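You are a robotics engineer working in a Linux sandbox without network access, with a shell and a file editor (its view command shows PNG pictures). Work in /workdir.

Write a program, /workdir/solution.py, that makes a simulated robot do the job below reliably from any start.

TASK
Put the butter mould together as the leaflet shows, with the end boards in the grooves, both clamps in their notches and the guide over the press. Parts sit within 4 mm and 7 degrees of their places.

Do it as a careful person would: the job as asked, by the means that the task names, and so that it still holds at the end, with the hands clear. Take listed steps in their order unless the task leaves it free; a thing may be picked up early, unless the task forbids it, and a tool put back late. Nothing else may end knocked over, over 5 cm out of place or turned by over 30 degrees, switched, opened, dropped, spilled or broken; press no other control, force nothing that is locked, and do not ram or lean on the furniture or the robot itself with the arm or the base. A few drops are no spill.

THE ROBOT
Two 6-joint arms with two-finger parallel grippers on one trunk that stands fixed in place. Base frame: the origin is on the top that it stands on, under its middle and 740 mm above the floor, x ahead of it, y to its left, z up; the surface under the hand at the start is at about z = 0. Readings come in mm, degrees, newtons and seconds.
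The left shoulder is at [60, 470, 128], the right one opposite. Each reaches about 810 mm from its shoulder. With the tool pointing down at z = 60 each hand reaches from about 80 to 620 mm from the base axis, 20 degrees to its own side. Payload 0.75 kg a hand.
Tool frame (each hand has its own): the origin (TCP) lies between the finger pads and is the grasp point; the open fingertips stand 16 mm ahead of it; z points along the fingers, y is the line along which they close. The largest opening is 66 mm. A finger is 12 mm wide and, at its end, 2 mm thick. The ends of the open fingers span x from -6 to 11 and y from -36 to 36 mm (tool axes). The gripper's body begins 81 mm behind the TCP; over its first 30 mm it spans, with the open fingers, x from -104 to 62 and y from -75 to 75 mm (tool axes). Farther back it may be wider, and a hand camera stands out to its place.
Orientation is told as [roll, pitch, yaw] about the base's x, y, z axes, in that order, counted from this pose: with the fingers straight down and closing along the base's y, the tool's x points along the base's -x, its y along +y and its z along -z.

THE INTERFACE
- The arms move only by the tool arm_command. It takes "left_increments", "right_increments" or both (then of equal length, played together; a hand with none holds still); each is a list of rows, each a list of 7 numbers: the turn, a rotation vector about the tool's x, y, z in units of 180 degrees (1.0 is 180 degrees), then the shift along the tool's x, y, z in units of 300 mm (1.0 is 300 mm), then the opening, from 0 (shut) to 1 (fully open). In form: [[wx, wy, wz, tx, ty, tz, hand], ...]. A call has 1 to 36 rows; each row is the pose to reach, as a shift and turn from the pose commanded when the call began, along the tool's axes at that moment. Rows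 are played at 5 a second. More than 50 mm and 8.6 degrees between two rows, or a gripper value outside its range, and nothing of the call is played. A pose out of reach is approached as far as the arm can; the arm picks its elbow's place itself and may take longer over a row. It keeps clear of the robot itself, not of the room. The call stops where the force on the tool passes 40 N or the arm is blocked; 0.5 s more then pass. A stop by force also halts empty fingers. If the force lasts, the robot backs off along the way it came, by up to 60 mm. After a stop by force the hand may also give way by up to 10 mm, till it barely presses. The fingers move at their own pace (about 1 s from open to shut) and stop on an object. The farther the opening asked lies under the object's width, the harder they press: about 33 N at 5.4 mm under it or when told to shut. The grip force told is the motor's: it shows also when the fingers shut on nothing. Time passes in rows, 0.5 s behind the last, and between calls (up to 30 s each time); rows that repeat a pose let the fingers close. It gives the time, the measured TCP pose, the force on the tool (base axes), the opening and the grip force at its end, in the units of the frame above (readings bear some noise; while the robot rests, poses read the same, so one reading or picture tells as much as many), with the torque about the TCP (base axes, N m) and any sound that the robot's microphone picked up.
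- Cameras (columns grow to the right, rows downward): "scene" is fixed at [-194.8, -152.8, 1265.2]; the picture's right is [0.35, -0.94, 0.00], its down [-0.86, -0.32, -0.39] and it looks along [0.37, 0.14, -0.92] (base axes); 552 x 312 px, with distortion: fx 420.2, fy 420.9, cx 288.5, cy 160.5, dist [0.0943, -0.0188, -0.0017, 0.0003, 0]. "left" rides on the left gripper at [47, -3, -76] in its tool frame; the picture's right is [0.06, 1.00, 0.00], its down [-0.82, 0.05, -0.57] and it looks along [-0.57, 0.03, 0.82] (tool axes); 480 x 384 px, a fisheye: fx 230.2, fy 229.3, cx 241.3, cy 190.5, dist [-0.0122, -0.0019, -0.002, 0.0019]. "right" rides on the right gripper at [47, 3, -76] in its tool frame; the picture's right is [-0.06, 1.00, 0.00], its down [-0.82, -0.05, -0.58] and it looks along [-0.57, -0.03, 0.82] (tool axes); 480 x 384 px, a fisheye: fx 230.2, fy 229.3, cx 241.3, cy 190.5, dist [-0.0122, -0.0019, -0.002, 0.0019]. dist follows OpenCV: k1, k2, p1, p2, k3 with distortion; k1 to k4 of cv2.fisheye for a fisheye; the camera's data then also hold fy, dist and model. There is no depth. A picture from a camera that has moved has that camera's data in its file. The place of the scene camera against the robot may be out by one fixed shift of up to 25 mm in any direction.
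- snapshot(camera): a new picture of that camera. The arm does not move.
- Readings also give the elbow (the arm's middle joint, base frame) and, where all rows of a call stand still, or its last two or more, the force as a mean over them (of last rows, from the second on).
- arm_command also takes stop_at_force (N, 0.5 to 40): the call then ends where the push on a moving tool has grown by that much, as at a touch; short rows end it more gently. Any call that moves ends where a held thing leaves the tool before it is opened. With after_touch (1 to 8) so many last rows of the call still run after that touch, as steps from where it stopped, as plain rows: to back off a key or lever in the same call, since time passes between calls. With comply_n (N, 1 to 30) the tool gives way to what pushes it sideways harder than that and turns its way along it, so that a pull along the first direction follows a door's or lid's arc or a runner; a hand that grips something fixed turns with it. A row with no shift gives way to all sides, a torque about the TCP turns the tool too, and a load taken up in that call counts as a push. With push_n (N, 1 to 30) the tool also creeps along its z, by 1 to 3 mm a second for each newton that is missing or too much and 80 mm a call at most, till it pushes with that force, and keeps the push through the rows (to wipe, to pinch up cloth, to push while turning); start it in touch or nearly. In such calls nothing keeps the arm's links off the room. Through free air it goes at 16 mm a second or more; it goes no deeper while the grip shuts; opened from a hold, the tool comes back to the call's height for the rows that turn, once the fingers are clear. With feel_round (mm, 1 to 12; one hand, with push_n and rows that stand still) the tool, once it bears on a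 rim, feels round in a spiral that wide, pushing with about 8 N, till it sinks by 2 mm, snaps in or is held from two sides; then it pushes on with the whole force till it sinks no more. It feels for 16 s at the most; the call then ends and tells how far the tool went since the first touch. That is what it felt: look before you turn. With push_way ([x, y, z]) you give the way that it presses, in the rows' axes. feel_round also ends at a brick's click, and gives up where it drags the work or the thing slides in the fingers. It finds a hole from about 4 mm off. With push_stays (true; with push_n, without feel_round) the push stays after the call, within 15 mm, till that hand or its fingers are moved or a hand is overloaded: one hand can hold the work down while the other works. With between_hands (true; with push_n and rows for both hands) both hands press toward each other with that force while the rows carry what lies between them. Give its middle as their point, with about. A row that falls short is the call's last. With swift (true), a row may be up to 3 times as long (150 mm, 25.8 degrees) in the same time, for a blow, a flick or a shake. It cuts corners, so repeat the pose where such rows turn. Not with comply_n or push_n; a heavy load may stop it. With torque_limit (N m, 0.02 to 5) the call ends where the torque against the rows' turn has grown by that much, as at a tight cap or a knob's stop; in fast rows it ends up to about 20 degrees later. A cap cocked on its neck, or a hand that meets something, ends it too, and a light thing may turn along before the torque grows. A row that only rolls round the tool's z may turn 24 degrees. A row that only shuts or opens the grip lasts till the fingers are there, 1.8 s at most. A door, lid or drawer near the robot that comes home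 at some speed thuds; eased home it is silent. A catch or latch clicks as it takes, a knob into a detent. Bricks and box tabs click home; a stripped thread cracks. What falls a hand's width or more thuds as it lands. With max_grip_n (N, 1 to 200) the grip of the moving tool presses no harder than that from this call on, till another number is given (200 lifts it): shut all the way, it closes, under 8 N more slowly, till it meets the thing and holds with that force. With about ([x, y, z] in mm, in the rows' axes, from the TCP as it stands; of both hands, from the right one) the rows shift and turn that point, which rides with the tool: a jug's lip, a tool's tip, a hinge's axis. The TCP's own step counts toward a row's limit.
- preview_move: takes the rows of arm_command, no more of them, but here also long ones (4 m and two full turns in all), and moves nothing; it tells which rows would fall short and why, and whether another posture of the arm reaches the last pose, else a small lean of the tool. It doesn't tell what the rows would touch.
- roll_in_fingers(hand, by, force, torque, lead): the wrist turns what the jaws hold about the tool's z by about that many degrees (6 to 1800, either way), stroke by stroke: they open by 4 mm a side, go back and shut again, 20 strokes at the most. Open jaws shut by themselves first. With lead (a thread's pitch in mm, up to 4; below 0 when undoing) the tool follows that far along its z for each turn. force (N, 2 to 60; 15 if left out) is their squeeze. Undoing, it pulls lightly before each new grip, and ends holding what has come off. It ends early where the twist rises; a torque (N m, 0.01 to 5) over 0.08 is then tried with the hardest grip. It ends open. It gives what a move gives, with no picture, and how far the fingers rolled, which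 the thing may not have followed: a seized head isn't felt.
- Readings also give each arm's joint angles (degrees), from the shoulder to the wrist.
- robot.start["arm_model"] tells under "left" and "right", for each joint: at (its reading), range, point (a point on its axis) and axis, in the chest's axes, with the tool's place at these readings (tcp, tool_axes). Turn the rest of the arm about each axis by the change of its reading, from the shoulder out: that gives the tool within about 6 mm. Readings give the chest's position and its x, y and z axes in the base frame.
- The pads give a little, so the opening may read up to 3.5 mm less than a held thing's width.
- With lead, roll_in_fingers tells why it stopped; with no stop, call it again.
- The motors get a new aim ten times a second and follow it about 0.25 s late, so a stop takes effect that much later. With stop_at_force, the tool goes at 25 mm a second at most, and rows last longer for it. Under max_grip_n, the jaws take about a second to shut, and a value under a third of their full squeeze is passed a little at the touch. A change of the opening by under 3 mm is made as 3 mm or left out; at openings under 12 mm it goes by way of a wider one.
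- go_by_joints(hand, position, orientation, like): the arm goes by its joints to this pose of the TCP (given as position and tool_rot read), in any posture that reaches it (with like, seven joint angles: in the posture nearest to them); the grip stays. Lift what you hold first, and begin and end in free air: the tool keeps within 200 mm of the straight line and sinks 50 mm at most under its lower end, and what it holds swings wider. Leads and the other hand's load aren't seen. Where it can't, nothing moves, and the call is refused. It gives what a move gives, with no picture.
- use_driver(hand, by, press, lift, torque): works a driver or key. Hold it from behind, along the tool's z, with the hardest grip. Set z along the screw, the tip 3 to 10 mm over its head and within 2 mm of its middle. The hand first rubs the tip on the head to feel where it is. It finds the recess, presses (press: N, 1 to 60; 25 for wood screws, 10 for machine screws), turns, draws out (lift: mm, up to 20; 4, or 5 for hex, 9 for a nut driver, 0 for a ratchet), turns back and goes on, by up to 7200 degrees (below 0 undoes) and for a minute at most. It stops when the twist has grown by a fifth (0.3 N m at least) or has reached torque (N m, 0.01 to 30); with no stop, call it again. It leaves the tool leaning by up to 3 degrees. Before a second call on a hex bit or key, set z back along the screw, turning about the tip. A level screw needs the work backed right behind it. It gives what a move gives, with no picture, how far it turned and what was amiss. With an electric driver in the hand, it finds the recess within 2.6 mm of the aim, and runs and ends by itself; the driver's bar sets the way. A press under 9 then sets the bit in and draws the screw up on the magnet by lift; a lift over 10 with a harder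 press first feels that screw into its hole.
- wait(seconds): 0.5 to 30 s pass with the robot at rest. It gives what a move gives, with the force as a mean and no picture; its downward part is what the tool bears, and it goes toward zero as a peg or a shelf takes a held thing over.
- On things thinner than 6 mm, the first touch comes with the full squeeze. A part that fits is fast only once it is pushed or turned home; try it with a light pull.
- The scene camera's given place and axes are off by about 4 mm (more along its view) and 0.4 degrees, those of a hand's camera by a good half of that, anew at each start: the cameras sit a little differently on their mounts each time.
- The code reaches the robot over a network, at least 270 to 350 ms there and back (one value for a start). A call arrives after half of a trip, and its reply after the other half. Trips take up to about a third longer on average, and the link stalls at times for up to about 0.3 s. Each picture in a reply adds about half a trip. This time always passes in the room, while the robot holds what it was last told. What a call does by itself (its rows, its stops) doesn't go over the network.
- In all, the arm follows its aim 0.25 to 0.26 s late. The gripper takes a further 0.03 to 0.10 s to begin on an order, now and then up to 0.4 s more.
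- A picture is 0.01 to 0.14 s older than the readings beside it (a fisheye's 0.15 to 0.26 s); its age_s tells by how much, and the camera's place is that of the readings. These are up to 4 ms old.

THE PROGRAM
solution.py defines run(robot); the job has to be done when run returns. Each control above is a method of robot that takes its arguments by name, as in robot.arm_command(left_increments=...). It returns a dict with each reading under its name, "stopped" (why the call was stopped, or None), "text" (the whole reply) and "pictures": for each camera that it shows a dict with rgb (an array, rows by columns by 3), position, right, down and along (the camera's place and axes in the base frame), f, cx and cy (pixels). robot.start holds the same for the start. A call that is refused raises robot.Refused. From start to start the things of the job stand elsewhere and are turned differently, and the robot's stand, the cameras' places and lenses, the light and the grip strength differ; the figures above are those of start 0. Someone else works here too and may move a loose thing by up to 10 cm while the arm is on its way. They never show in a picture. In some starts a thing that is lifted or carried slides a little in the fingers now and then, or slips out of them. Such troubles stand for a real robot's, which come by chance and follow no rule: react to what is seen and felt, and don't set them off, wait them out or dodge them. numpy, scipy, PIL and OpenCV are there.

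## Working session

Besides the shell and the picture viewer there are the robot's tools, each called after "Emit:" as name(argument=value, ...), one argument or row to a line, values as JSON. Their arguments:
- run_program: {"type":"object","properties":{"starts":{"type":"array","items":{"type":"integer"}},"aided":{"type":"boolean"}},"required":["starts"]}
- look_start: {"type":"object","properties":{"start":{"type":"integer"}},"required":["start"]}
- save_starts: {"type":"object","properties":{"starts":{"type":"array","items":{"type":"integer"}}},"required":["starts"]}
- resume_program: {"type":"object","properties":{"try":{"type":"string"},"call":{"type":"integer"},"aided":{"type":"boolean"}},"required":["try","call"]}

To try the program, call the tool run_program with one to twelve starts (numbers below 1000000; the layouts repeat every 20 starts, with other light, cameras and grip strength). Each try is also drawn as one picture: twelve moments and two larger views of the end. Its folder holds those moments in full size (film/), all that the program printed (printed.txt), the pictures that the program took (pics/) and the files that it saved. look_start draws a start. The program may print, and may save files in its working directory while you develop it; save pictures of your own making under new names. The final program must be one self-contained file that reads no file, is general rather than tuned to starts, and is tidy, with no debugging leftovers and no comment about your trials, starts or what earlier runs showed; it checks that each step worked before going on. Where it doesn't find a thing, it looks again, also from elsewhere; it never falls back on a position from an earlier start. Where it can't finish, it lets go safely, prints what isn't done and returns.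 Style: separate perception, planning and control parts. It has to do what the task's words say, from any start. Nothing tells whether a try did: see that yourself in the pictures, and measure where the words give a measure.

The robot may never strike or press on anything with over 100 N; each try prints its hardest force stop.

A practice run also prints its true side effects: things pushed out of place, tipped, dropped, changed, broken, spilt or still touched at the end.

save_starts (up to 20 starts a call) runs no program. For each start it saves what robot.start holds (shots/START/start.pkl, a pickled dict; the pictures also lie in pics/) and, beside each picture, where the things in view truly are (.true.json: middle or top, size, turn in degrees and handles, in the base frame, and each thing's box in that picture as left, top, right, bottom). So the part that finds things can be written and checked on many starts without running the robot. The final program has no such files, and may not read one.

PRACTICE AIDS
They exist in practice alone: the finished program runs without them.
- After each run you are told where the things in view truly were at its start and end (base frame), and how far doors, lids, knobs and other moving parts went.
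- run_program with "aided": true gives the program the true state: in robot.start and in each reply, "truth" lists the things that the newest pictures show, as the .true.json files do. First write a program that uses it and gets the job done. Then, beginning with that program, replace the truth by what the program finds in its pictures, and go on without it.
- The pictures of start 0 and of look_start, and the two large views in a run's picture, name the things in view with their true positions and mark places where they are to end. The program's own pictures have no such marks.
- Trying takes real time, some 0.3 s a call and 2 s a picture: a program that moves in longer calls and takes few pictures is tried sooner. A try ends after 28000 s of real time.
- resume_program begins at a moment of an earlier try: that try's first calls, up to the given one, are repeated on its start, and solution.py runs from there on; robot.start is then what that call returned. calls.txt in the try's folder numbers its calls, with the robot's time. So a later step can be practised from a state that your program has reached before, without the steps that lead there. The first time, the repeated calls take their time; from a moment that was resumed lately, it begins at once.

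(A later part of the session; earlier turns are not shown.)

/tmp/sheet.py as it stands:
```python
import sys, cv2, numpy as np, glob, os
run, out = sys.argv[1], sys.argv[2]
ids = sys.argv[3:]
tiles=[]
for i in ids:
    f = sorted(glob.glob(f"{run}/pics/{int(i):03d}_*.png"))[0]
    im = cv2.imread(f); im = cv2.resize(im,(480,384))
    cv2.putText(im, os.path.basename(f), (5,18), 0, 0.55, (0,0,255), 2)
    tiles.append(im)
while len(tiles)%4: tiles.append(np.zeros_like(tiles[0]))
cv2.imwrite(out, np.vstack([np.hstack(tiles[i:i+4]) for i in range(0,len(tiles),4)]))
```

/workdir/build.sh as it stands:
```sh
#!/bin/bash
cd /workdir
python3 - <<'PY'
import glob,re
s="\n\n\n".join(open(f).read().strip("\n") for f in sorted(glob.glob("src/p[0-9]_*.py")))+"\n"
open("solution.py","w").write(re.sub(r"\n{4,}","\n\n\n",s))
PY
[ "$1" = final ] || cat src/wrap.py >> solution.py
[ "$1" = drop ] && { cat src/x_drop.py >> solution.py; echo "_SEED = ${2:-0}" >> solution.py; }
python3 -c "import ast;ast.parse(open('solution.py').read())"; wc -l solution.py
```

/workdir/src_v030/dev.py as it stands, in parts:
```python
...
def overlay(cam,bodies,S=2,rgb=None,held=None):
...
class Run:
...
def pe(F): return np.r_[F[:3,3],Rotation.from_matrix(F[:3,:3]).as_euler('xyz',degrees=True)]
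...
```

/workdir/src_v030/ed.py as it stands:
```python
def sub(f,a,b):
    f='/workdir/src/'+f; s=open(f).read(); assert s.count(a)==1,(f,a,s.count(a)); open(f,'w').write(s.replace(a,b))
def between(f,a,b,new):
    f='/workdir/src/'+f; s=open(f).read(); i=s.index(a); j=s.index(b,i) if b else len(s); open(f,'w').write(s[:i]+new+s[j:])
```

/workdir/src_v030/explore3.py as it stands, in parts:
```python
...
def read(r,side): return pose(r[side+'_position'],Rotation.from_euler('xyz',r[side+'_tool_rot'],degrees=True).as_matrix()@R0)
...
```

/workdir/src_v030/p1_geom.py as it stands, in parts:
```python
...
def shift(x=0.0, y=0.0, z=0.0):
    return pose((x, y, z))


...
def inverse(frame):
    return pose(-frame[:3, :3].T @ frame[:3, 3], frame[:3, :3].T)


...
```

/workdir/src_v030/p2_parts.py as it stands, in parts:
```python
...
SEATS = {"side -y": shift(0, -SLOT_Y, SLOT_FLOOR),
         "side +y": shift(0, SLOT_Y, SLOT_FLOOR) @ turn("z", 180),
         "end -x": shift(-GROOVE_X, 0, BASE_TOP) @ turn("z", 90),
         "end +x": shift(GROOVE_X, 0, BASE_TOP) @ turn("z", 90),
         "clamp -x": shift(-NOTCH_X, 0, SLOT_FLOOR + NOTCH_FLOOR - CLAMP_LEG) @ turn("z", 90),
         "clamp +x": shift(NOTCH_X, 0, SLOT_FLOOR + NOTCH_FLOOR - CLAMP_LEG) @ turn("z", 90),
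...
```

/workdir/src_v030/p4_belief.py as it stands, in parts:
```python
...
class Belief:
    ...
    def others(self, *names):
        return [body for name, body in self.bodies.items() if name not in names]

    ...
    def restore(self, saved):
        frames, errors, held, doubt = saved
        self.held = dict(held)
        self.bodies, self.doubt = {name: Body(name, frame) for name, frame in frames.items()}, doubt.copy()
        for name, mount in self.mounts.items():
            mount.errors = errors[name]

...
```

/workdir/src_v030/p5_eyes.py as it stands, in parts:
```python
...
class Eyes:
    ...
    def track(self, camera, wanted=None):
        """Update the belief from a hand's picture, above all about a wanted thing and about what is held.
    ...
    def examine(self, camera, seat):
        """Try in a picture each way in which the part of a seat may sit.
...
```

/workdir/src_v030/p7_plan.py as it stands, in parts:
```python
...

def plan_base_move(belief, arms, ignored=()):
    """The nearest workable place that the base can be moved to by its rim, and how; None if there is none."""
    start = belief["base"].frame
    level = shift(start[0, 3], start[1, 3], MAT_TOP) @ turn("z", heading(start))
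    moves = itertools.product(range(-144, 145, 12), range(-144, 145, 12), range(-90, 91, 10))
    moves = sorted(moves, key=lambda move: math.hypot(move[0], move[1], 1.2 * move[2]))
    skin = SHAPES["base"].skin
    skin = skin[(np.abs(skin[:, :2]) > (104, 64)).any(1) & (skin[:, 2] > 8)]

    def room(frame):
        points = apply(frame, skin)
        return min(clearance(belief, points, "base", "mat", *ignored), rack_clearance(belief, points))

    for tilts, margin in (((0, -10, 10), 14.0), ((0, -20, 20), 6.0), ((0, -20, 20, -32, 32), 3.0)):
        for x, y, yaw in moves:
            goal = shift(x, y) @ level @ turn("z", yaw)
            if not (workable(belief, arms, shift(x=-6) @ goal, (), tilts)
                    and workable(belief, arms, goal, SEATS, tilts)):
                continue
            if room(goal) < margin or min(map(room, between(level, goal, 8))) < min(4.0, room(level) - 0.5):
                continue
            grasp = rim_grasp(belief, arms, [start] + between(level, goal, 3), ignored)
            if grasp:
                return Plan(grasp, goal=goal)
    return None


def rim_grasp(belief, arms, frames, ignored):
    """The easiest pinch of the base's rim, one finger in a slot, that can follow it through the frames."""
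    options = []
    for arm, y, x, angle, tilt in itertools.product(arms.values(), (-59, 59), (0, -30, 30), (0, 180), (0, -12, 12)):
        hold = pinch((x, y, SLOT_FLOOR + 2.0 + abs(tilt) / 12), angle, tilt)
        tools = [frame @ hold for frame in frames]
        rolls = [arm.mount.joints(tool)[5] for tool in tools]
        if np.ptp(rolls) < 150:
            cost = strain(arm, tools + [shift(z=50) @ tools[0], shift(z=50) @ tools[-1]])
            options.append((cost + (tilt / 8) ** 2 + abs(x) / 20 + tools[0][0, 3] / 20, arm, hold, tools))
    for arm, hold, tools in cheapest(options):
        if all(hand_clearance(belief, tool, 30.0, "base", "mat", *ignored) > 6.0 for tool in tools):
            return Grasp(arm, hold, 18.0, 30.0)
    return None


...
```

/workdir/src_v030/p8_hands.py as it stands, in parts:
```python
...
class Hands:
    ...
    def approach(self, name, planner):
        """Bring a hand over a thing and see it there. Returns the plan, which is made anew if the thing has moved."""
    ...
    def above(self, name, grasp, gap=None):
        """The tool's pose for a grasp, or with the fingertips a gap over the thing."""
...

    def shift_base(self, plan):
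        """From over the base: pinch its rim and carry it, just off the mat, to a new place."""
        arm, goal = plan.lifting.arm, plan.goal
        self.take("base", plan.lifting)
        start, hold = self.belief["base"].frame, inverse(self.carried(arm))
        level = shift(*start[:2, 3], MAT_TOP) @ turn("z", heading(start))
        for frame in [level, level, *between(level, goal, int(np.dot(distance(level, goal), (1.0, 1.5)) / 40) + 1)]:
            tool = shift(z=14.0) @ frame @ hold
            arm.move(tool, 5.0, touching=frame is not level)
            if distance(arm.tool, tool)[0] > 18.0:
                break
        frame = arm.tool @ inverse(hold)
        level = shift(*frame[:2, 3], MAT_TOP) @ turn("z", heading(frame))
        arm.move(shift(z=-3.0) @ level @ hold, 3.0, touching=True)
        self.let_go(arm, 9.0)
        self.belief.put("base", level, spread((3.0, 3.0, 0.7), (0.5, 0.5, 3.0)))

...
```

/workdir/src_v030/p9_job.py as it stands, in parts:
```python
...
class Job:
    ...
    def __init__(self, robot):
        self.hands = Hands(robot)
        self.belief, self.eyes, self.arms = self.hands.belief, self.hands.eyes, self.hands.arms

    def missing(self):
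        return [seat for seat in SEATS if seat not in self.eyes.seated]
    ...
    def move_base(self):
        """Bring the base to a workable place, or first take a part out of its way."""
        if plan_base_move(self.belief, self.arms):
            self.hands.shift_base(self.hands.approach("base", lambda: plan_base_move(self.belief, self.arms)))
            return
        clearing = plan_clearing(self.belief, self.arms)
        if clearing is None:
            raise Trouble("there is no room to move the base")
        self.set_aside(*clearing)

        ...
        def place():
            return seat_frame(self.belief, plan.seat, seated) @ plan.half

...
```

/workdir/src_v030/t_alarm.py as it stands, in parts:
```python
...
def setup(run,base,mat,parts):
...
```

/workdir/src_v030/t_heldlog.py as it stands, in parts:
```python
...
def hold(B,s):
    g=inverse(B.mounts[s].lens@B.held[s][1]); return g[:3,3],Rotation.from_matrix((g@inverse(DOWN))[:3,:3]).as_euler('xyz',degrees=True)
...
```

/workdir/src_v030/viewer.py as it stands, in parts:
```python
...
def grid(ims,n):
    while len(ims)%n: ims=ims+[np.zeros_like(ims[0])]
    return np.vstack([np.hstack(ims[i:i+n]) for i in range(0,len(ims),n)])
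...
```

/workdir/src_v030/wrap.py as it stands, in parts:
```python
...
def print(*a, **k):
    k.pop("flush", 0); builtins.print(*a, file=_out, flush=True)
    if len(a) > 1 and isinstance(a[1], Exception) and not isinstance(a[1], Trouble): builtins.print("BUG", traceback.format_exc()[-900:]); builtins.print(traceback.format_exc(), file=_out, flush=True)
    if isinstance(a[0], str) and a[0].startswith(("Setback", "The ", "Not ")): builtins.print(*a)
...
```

View /workdir/view/a.png

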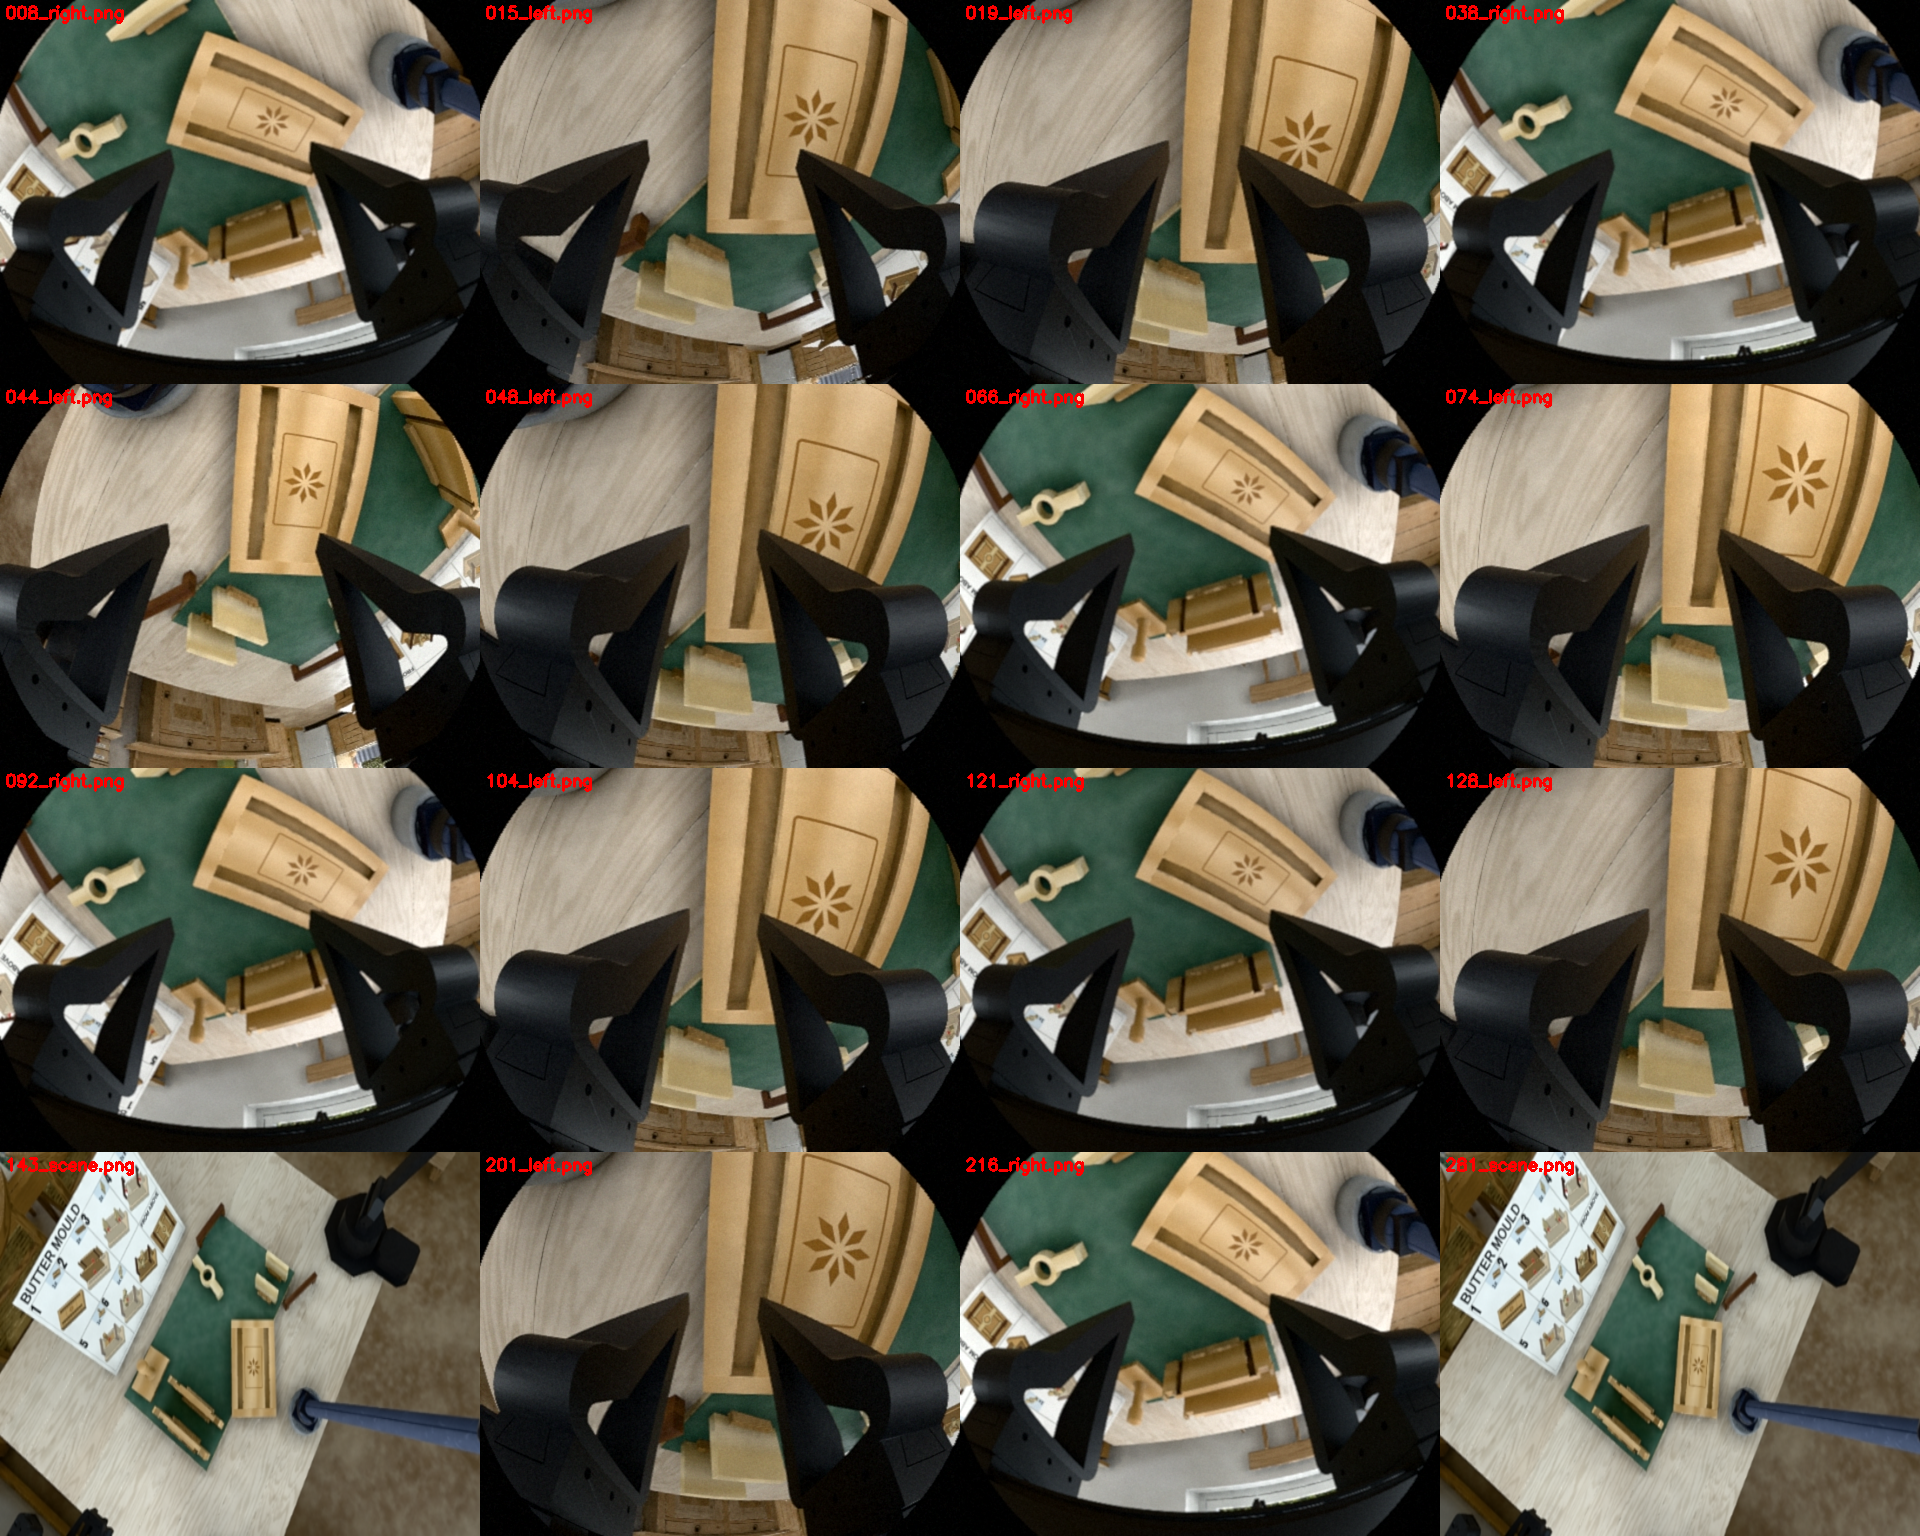

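```bash
cd /workdir && for r in runs/*_start{19,39,59,79,119,139}; do [ -f $r/trace.txt ] && { echo "## $r $(grep -c '== shift_base' $r/trace.txt)"; }; done; sed -n '/== move_base/,/== fit_part/p' runs/021_start139/trace.txt | cut -c1-150 | head -60; echo; for r in runs/02[0-5]_*/trace.txt runs/019_*/trace.txt; do n=$(grep -c '== shift_base' $r); [ $n -gt 1 ] && echo $r $n; done; head -45 runs/026_start159/calls.txt | tr '\n' ';'
```

```text
## runs/018_start59 1
## runs/020_start119 1
## runs/021_start139 2
== move_base []
    #10 l n13 at[163.8 -41.4  92.7] miss[ 0.3 -0.7 -1.7][ 0.2 -0.4 -0.4] F[ 0.4 -2.5  3.8] w66.0
  #11 v2 t57 l 0.5s d[-2.4 -0.2  1.8]   |base <0.95> 
== shift_base []
== take ['base']
    #12 l n3 at[165.8 -41.4  73.1] miss[ 2.4 -0.8  0.1][-0.3  0.   0.5] F[ 0.2 -2.   3.9] w30.0
  #13 v3 t60 l 0.4s d[-0.3 -0.5 -0.3]   |base <0.95> 
    #14 l n1 at[163.4 -40.1  67. ] miss[-0.2  0.4 -2.1][0.2 0.  0.2] F[0.  3.7 1.8] w30.0
    #15 l n5 at[165.4 -39.9  40.1] miss[ 0.2 -0.7  1.2][-0.1  0.1 -0.2] F[ 0.9 -1.3  3.7] w30.0
    #16 opening 0 -> 18.2 f32.9 at[165.3 -39.3  39.4]
    #17 l n6 at[167.7 -36.4  52.1] miss[-0.7  3.3 -7. ][ 0.8  0.1 -0. ] F[-0.4 -0.5 -9.1] w18.2
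    #18 l n2 at[167.7 -38.2  56.3] miss[-0.7  1.6 -2.9][0.6 0.1 0.1] F[ 0.7 -2.5 -8.3] w18.2
    #19 l n11T at[170.  -38.9  60.1] miss[-12.8  -3.8   0.9][-0.3  0.6  2.8] F[ -1.2 -15.2  -3. ] w19.5
    #20 l n13T at[171.7 -39.9  64. ] miss[-27.1 -10.4   4.8][-1.3  1.   2.6] F[-7.  -8.2 -4.5] w22.4
    #21 l n8T at[164.4 -43.4  47.1] miss[-6.7 -2.7  4.9][-0.5  0.4  2.4] F[-2.8  0.1  3.8] w21.1
    #23 opening 30 -> 29.4 f0.0 at[164.3 -44.3  48.3]
    #24 l n7 at[165.3 -45.6  99.9] miss[ 1.  -1.4  3.6][-0.5 -0.3  0.1] F[ 0.2 -1.  -4.6] w29.4
    #25 l n28 at[318.4 450.4 242.5] miss[-1.6  0.4  4.5][-1.7 -1.2 -0.4] F[ 5.3 -1.1  2.6] w65.3
    #26 r n19 at[235.9 -53.7 206.1] miss[-3.5  1.5 -7.5][-1.1 -0.1  0.2] F[-3.3 -6.9 -2.6] w66.0
  #27 v4 t98 r 0.8s d[ 0.2  0.1 -0.1]   |base <0.96> 
== move_base []
    #28 r n19 at[ 318.6 -448.8  243. ] miss[-1.4  1.2  5. ][ 0.9 -1.  -0.1] F[6.7 0.4 3.2] w66.0
    #29 l n29 at[147.7 -44.8  92.8] miss[-7.9 -2.6 -3.1][ 0.5 -1.1 -0.3] F[-0.2 -1.3  3.8] w65.3
  #30 v5 t111 l 0.6s d[-0.   0.1  0.3]   |base <0.96> 
== shift_base []
== take ['base']
    #31 l n3 at[157.5 -41.4  71.7] miss[ 0.6  0.6 -1.7][ 0.2 -0.5  0.1] F[-0.2  2.9  1.8] w29.4
  #32 v6 t114 l 0.5s d[ 0.2  0.1 -0.4]   |base <0.96> 
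    #33 l n6 at[159.9 -40.2  38.7] miss[ 0.8  0.3 -0.1][-0.1 -0.1  0.1] F[-0.2 -0.4  2.8] w29.4
    #34 opening 0 -> 18.2 f32.9 at[159.4 -40.   37.5]
    #35 l n6 at[161.6 -37.8  50.4] miss[-0.4  3.  -7.5][0.9 0.2 0.2] F[-2.9 12.1 -5. ] w18.2
    #36 l n2 at[161.1 -40.2  55.1] miss[-0.9  0.6 -2.8][0.5 0.4 0.3] F[-0.6 -1.6 -9.3] w18.2
    #37 l n11T at[176.4 -37.2  57.8] miss[ 0.1 -1.1 -0.1][-0.1  0.1 -0.2] F[  3.6 -13.1  -5.6] w18.2
    #38 l n10T at[192.7 -31.9  56.9] miss[ 0.4 -1.4 -0.9][ 0.1 -0.1  0.1] F[  3.4 -17.   -5.5] w18.2
    #39 l n11T at[209.8 -24.5  57.3] miss[-0.1 -0.  -0.6][ 0.   0.2 -0.1] F[  4.  -11.6  -6.9] w18.2
    #40 l n6T at[210.1 -26.7  44.8] miss[ 0.4 -2.3  4. ][-0.6 -0.1  0. ] F[-1.3  6.8 -1.4] w18.2
    #42 opening 27 -> 27.1 f0.0 at[210.3 -26.8  46.8]
    #43 l n7 at[210.  -28.2  99.6] miss[-0.3 -1.4  4.9][-0.5 -0.1 -0.1] F[ 0.3 -0.9 -5.2] w27.1
    #44 l n27 at[316.6 450.4 243.7] miss[-3.4  0.4  5.7][-1.5 -1.2  0.1] F[5.7 0.2 3.2] w66.0
    #45 r n19 at[279.5 -53.  204.5] miss[ 0.2  0.4 -9.1][-1.5 -0.3  0.3] F[-3.3 -7.4 -3.2] w66.0
  #46 v7 t153 r 0.7s d[0.1 1.1 0.6]   |base <0.95> 
== fit_part ['side']

runs/021_start139/trace.txt 2
runs/023_start124/trace.txt 3
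runs/019_start104/trace.txt 2
runs/019_start109/trace.txt 2
1 6.4 s arm_command;2 10.9 s arm_command;3 11.2 s snapshot;4 11.8 s snapshot;5 36.7 s arm_command;6 37.0 s snapshot;7 43.8 s arm_command;8 49.0 s arm_command;9 49.4 s snapshot;10 54.7 s arm_command;11 55.0 s snapshot;12 57.8 s arm_command;13 59.7 s arm_command;14 60.0 s snapshot;15 62.9 s arm_command;16 64.3 s arm_command;17 66.4 s arm_command;18 68.9 s arm_command;19 70.5 s arm_command;20 73.8 s arm_command;21 77.1 s arm_command;22 80.4 s arm_command;23 82.8 s arm_command;24 84.1 s arm_command;25 85.5 s arm_command;26 88.2 s arm_command;27 94.9 s arm_command;28 100.0 s arm_command;29 100.3 s snapshot;30 106.5 s arm_command;31 111.3 s arm_command;32 111.7 s snapshot;33 114.0 s arm_command;34 115.8 s arm_command;35 116.2 s snapshot;36 119.7 s arm_command;37 122.3 s arm_command;38 124.8 s arm_command;39 125.2 s snapshot;40 133.8 s arm_command;41 136.3 s arm_command;42 136.6 s snapshot;43 140.4 s arm_command;44 140.8 s snapshot;45 143.9 s arm_command;
```

```bash
cd /workdir && grep -n "^def cheapest" -A8 src/p7_plan.py; grep -n "^def strain" -A14 src/p7_plan.py; python3 - <<'EOF'
import glob
sn=[(int(l.split()[0]),float(l.split()[1])) for l in open('/workdir/runs/030_start175/calls.txt') if 'snapshot' in l]
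ps=sorted(f.split('/')[-1][:-4] for f in glob.glob('/workdir/runs/030_start175/pics/*.png') if not f.split('/')[-1].startswith('000'))
print([(int(t),p) for (c,t),p in zip(sn,ps) if 190<t<520])
EOF
```

```text
194:def cheapest(options, count=None):
195-    """The options that are possible, without their costs, the cheapest first."""
196-    return [option[1:] for option in sorted(options, key=lambda option: option[0])[:count] if option[0] < np.inf]
197-
198-
199-def berths(options, count):
200-    """So many of the cheapest options, each preceded by every bulk of the fingers; a narrow berth costs more."""
201-    options = sorted(options, key=lambda option: option[0])[:count]
202-    return cheapest([(cost + 14 * (0.75 - bulk) ** 2, bulk, *rest) for cost, *rest in options for bulk in BULKS])
108:def strain(arm, tools):
109-    """What it costs an arm to take these poses; infinite if it can't."""
110-    joints = [arm.mount.joints(tool) for tool in tools]
111-    least = min(map(slack, joints))
112-    return np.inf if least < 4.0 else 40.0 / (least - 2.0) + 0.01 * max(abs(q[5]) for q in joints)
113-
114-
115-@dataclass(frozen=True)
116-class Grasp:
117-    arm: Arm
118-    hold: np.ndarray                               # the tool's pose in the part's frame
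119-    width: float
120-    opening: float
121-
122-
[(201, '116_left'), (209, '121_left'), (223, '126_right'), (228, '129_right'), (238, '135_right'), (247, '137_right'), (249, '140_right'), (258, '145_right'), (261, '147_right'), (265, '150_right'), (268, '152_right'), (272, '154_right'), (284, '162_right'), (298, '166_left'), (305, '168_left'), (319, '172_right'), (333, '175_left'), (338, '179_left'), (347, '183_left'), (355, '186_left'), (358, '188_left'), (369, '194_left'), (376, '197_scene'), (383, '199_left'), (396, '202_right'), (400, '206_right'), (409, '210_right'), (412, '212_right'), (416, '214_right'), (421, '219_right'), (436, '227_right'), (445, '233_right'), (458, '236_left'), (462, '238_left'), (476, '242_right'), (484, '244_scene'), (491, '246_left'), (504, '249_right'), (508, '252_right')]
```

```bash
cd /workdir && python3 /tmp/sheet.py runs/030_start175 view/a.png 121 137 154 162 166 168 172 199 227 233 236 242
```

```text
(no output)
```

View /workdir/view/a.png

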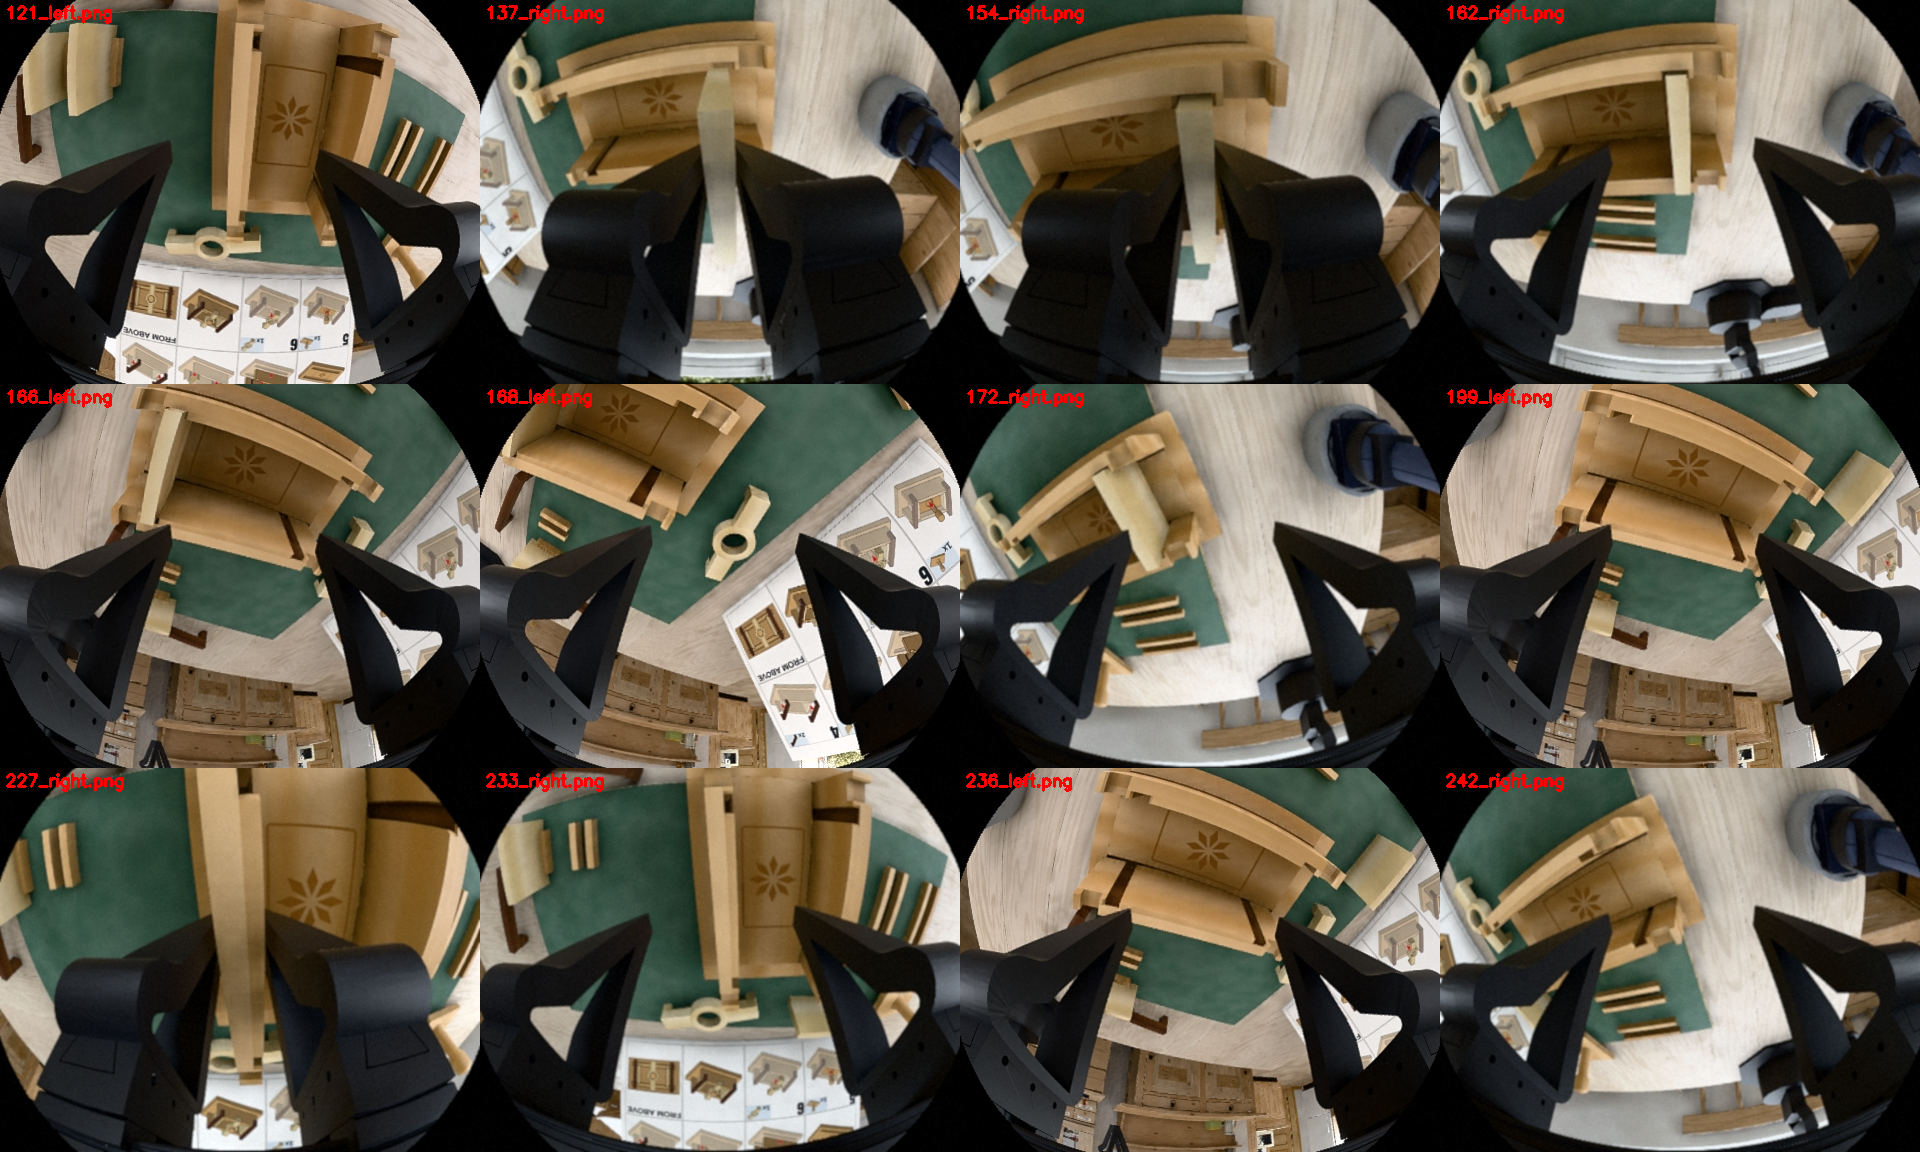

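```bash
cd /workdir && export OMP_NUM_THREADS=1 && cat > /tmp/t1.py <<'EOF'
exec(open('src/t_alarm.py').read().split("if __name__")[0])
run='030_start175'; ims=[]
for parts,nums in (({'side -y':'side 2','side +y':'side 1','end -x':'end 1'},(162,166,168,172)),({'side -y':'side 2','side +y':'side 1'},(233,236,238,242))):
  B,E,cam=setup(run,(275,10,6),(345,-5,-90),parts)
  for rep in range(2):
    for n in nums:
        c=cam(n); v=E.track(c,'base')
        if rep:
            print(n,c.name,{k:bool(x) for k,x in v.items()}, pe(inverse(B['base'].frame@SEATS['side -y'])@B['side 2'].frame))
            for seat in ('side -y','side +y'):
                r=E.examine(c,seat); print('    ',seat,(r[0],round(r[1],2)) if r else None)
            ims.append(lab(overlay(c,B.others(),2)[:480,80:720],n))
cv2.imwrite('view/a.png',grid(ims,3))
EOF
python3 /tmp/t1.py
```

```text
162 right {'mat': True, 'base': True, 'side 2': True, 'side 1': True, 'end 1': True} [-1.8  0.4  1.3  1.   0.9  0.3]
     side -y (array([ -2.7,  -6.8,  -2.4,  -4.4, -28.4, -35.6, -13.7]), np.float64(0.72))
     side +y (array([ -2.9, -32.3, -12.5, -11.2, -28.6, -30. ,  -3.3]), np.float64(0.75))
166 left {'mat': True, 'base': True, 'side 2': True, 'side 1': True, 'end 1': True} [-2.  -0.6  1.1  0.6  1.1  0.8]
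     side -y (array([-11. , -19.6, -14.9, -11.7, -23.7, -42.6, -17. ]), np.float64(0.72))
     side +y (array([  6.8, -11.7,  -7.8,  -4.5, -25.9, -33.4,  -0.8]), np.float64(0.87))
168 left {'mat': True, 'base': True, 'side 2': True, 'side 1': True, 'end 1': False} [-2.8 -0.3  1.3  1.2  1.3  0.7]
     side -y (array([-13.8,   1.1,  -4.9,   7.2, -14. , -39.9, -15.1]), np.float64(0.87))
     side +y (array([  2.5,   5.2,  -2.1,   5.7,  -9.9, -20.3,  -4.2]), np.float64(0.94))
172 right {'mat': True, 'base': True, 'side 2': True, 'side 1': True, 'end 1': False} [-2.2 -0.   1.2  1.4  1.4  0.5]
     side -y (array([ -4.2,  -4.8,  -6.5,  -4.7, -17.2, -41.4,  -7.8]), np.float64(0.67))
     side +y (array([  0.9, -10.6, -11.8,   0.6,  -4.5, -31.4,  -2.8]), np.float64(0.84))
233 right {'mat': True, 'base': True, 'side 2': True, 'side 1': True} [-1.7 -0.3  1.2  0.2  0.5  0.5]
     side -y (array([  3.8,  -1.3,   1.3,   5. , -20.8, -40.3,  -7.4]), np.float64(0.82))
     side +y (array([ 11.3,  -8.4,   0.2,  -4.3, -21.1, -32.7,  -7.2]), np.float64(0.94))
236 left {'mat': True, 'base': True, 'side 2': True, 'side 1': True} [-2.3 -0.1  1.6  0.3  0.7  0.3]
     side -y (array([-22.9, -15.3, -20.9,   0.3, -29.3, -40. , -31.7]), np.float64(0.84))
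     side +y (array([  5.3, -17. ,  -3.2,  -4.9, -27.4, -30. ,  -1.6]), np.float64(0.76))
238 left {'mat': True, 'base': True, 'side 2': True, 'side 1': True} [-3.2 -0.2  2.   1.   1.2  0.9]
     side -y (array([-19.2,  -9.8, -12.8,   1.8, -15.4, -42.4, -26. ]), np.float64(0.83))
     side +y (array([  5.5,   6.6,  -0.2,   6.5,  -9.7, -15.7,  -2.6]), np.float64(0.98))
242 right {'mat': True, 'base': True, 'side 2': True, 'side 1': True} [-2.8 -0.1  1.7  0.7  1.1  0.7]
     side -y (array([ -4.7,  -3.5,  -6.5,  -4.2, -23.8, -39.8,  -8.9]), np.float64(0.67))
     side +y (array([  8.1,  -1. ,  -5.5,   7.1,  -4.8, -30.8, -11.4]), np.float64(0.95))
```

View /workdir/view/a.png

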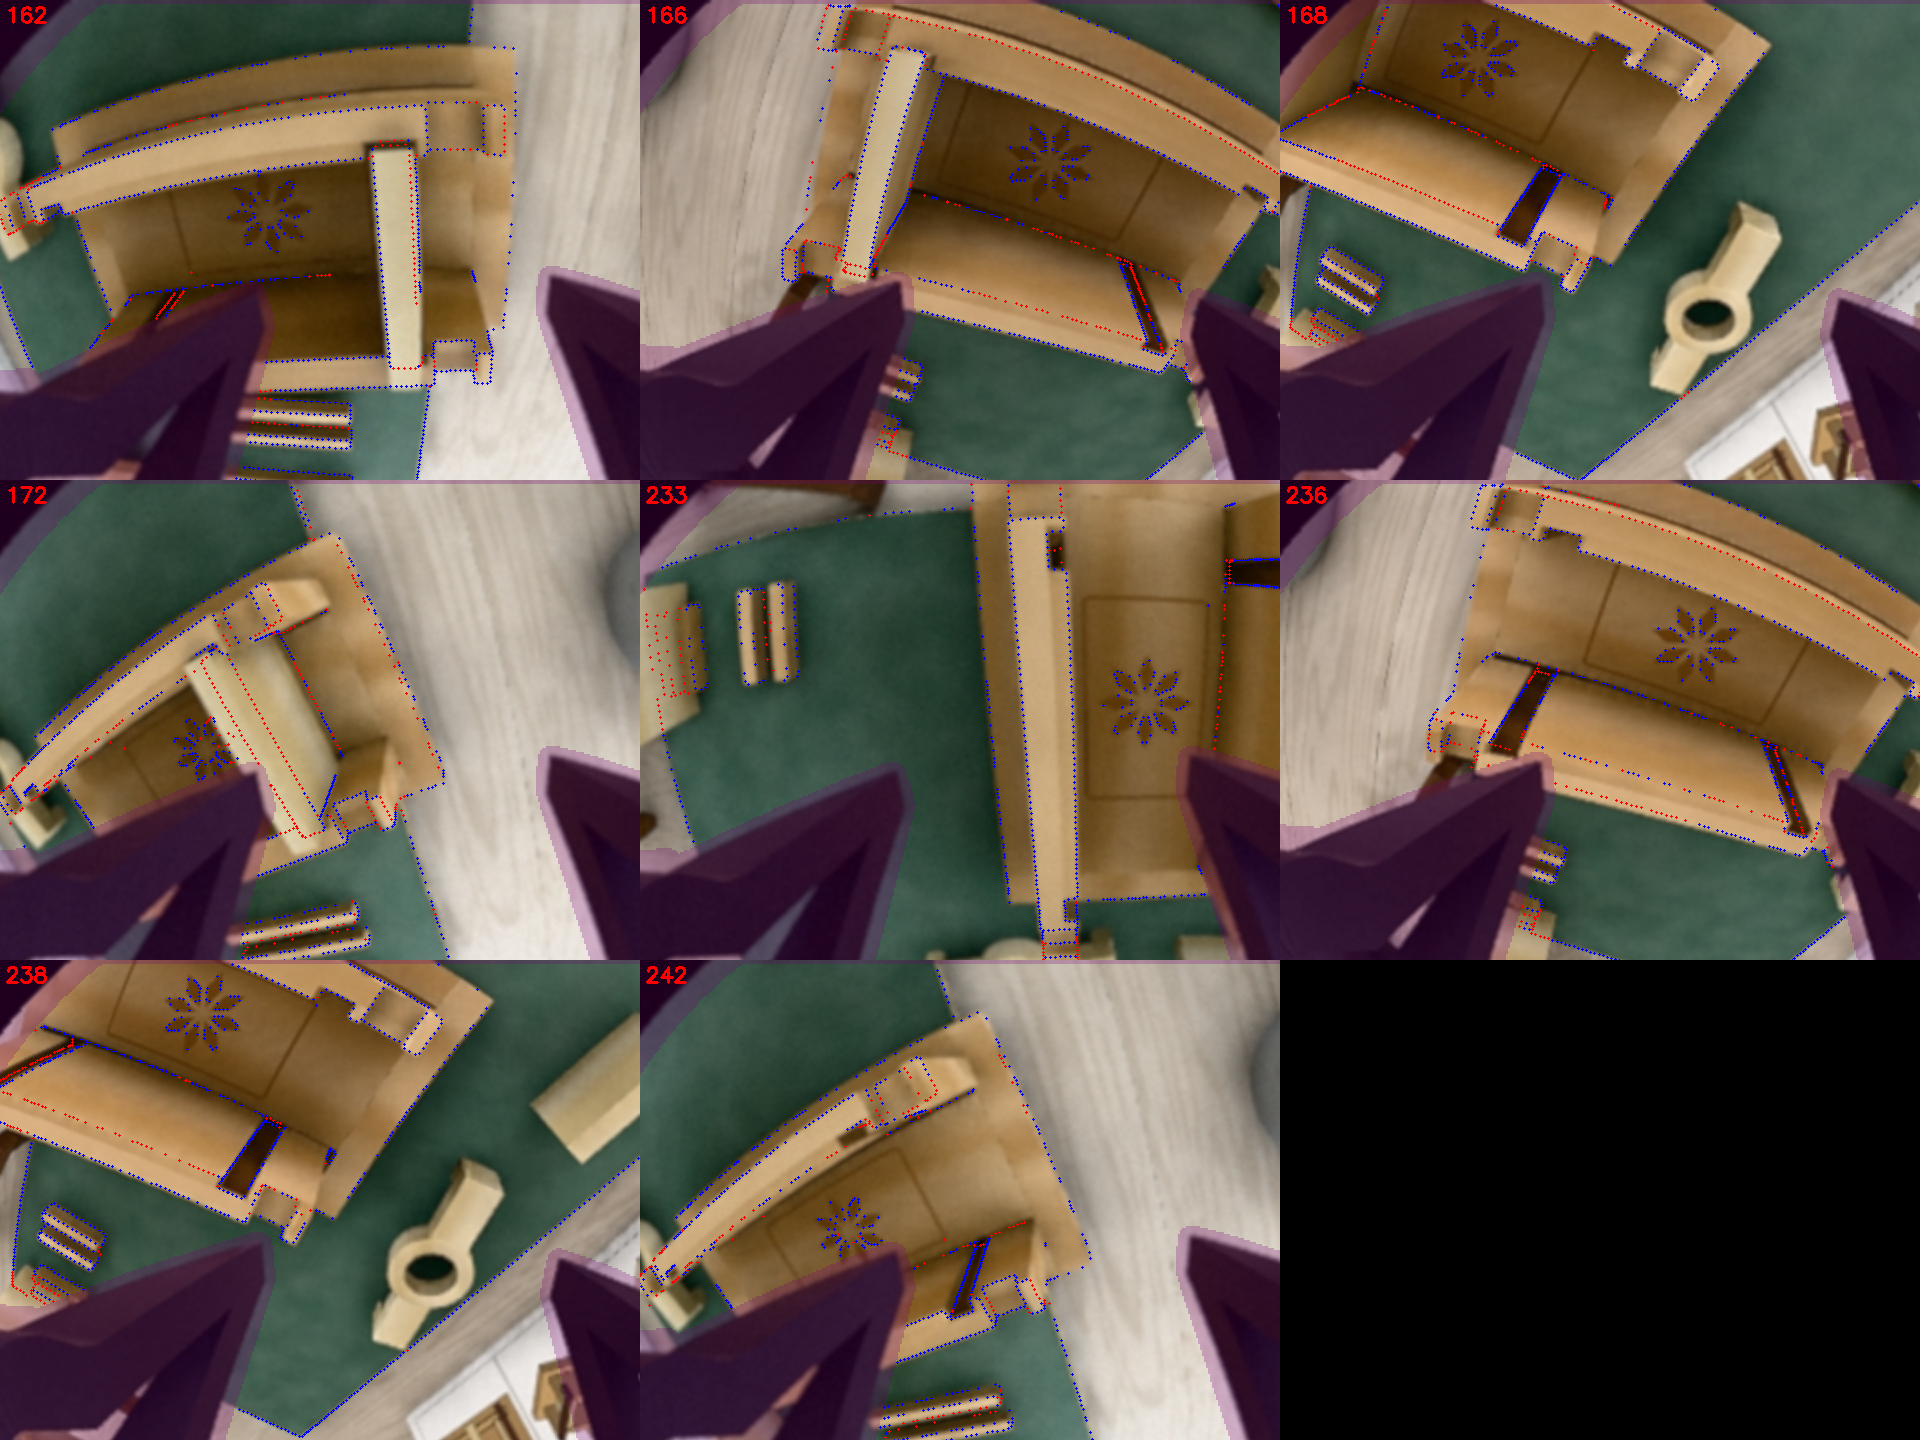

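```bash
cd /workdir && export OMP_NUM_THREADS=1 && cat > /tmp/e3.py <<'EOF'
exec(open('src/ed.py').read())
sub('p7_plan.py','def plan_base_move(belief, arms, ignored=()):','def plan_base_move(belief, arms, ignored=(), tried=()):')
sub('p7_plan.py','between(level, goal, 3), ignored)','between(level, goal, 3), ignored, tried)')
sub('p7_plan.py','''def rim_grasp(belief, arms, frames, ignored):
    """The easiest pinch of the base's rim, one finger in a slot, that can follow it through the frames."""
''','''def rim_grasp(belief, arms, frames, ignored, tried):
    """The easiest pinch of the base's rim, one finger in a slot, that can follow it through the frames.

    A pinch costs more for each of the tried places that is near it.
    """
''')
sub('p7_plan.py','''shift(z=50) @ tools[-1]])
            options.append((cost + (tilt / 8) ** 2 + abs(x) / 20''','''shift(z=50) @ tools[-1]])
            cost += 12.0 * sum(np.linalg.norm(place - tools[0][:3, 3]) < 80.0 for place in tried)
            options.append((cost + (tilt / 8) ** 2 + abs(x) / 20''')
sub('p8_hands.py','''    def shift_base(self, plan):
        """From over the base: pinch its rim and carry it, just off the mat, to a new place."""''','''    def shift_base(self, plan, height):
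        """From over the base: pinch its rim and carry it, so high over the mat, to a new place."""''')
sub('p8_hands.py','tool = shift(z=14.0) @ frame @ hold','tool = shift(z=height) @ frame @ hold')
sub('p9_job.py','''self.hands.eyes, self.hands.arms
''','''self.hands.eyes, self.hands.arms
        self.pinched = []                          # the places at which the base has been taken so far
''')
sub('p9_job.py','''        if plan_base_move(self.belief, self.arms):
            self.hands.shift_base(self.hands.approach("base", lambda: plan_base_move(self.belief, self.arms)))
            return
''','''        if plan_base_move(self.belief, self.arms):
            plan = self.hands.approach("base", lambda: plan_base_move(self.belief, self.arms, tried=self.pinched))
            self.pinched.append(self.hands.above("base", plan.lifting)[:3, 3])
            self.hands.shift_base(plan, 14.0 if len(self.pinched) == 1 else 24.0)
            return
''')
EOF
python3 /tmp/e3.py; cat > /tmp/t3.py <<'EOF'
exec(open('src/dev.py').read())
np.set_printoptions(precision=1)
for run,v in (('021_start139',1),('021_start139',4),('023_start124',1),('019_start104',1),('019_start109',1)):
    R=Run(run); R.B.restore(R.views[v][1]); tried=[]; print(run,pe(R.B['base'].frame))
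    for k in range(3):
        t=time.process_time(); p=plan_base_move(R.B,R.job.arms,tried=tried)
        if not p: print('   none'); break
        tried.append(R.job.hands.above('base',p.lifting)[:3,3]); print('   ',p.lifting.arm.side,tried[-1],p.lifting.hold[:2,3],'goal',pe(p.goal)[[0,1,5]],'%.0fs'%(time.process_time()-t))
EOF
python3 /tmp/t3.py
```

```text
021_start139 [214.6  -1.1   9.5  -3.7   3.5 129.4]
    left [166.3 -38.4  38.6] [ 0. 59.] goal [274.6 -13.1  99.4] 0s
    left [257.   36.6  46.3] [  0. -59.] goal [274.6 -13.1  99.4] 0s
    left [166.3 -38.4  38.6] [ 0. 59.] goal [274.6 -13.1  99.4] 0s
021_start139 [208.5  -5.3  10.5  -3.5   3.9 126.7]
    left [158.4 -40.1  39.8] [ 0. 59.] goal [268.5 -17.3  96.7] 0s
    left [252.6  30.6  47. ] [  0. -59.] goal [268.5 -17.3  96.7] 0s
    left [158.4 -40.1  39.8] [ 0. 59.] goal [268.5 -17.3  96.7] 0s
023_start124 [200.1  39.2   9.1  -0.3   2.1 149.5]
    left [169.  -11.2  41.8] [ 0. 59.] goal [272.1  39.2 169.5] 0s
    left [229.   90.5  42.5] [  0. -59.] goal [272.1  39.2 169.5] 0s
    left [169.  -11.2  41.8] [ 0. 59.] goal [272.1  39.2 169.5] 0s
019_start104 [180.4  42.8   9.9  -0.6   1.9 149.5]
    left [149.4  -7.8  42.3] [ 0. 59.] goal [252.4  42.8 169.5] 0s
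    left [209.2  93.9  43.4] [  0. -59.] goal [252.4  42.8 169.5] 0s
    left [149.4  -7.8  42.3] [ 0. 59.] goal [252.4  42.8 169.5] 0s
019_start109 [198.1 -26.4   9.   -1.2  -1.4  23.2]
    left [173.9  28.2  40.7] [ 0. 59.] goal [270.1 -26.4  13.2] 0s
    right [220.4 -80.2  43.2] [ -0. -59.] goal [270.1 -26.4  13.2] 0s
    left [173.9  28.2  40.7] [ 0. 59.] goal [270.1 -26.4  13.2] 0s
```

```bash
cd /workdir && ./build.sh final && awk 'length>120{print FNR}' solution.py; diff solution_v030.py solution.py; md5sum solution.py; cp solution.py solution_v031.py
```

```text
2823 solution.py
2064c2064
< def plan_base_move(belief, arms, ignored=()):
---
> def plan_base_move(belief, arms, ignored=(), tried=()):
2085c2085
<             grasp = rim_grasp(belief, arms, [start] + between(level, goal, 3), ignored)
---
>             grasp = rim_grasp(belief, arms, [start] + between(level, goal, 3), ignored, tried)
2091,2092c2091,2095
< def rim_grasp(belief, arms, frames, ignored):
<     """The easiest pinch of the base's rim, one finger in a slot, that can follow it through the frames."""
---
> def rim_grasp(belief, arms, frames, ignored, tried):
>     """The easiest pinch of the base's rim, one finger in a slot, that can follow it through the frames.
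> 
>     A pinch costs more for each of the tried places that is near it.
>     """
2099a2103
>             cost += 12.0 * sum(np.linalg.norm(place - tools[0][:3, 3]) < 80.0 for place in tried)
2376,2377c2380,2381
<     def shift_base(self, plan):
<         """From over the base: pinch its rim and carry it, just off the mat, to a new place."""
---
>     def shift_base(self, plan, height):
>         """From over the base: pinch its rim and carry it, so high over the mat, to a new place."""
2383c2387
<             tool = shift(z=14.0) @ frame @ hold
---
>             tool = shift(z=height) @ frame @ hold
2599a2604
>         self.pinched = []                          # the places at which the base has been taken so far
2689c2694,2696
<             self.hands.shift_base(self.hands.approach("base", lambda: plan_base_move(self.belief, self.arms)))
---
>             plan = self.hands.approach("base", lambda: plan_base_move(self.belief, self.arms, tried=self.pinched))
>             self.pinched.append(self.hands.above("base", plan.lifting)[:3, 3])
>             self.hands.shift_base(plan, 14.0 if len(self.pinched) == 1 else 24.0)
6a0b5d79b6ebda2489a339dd87c936c0  solution.py
```

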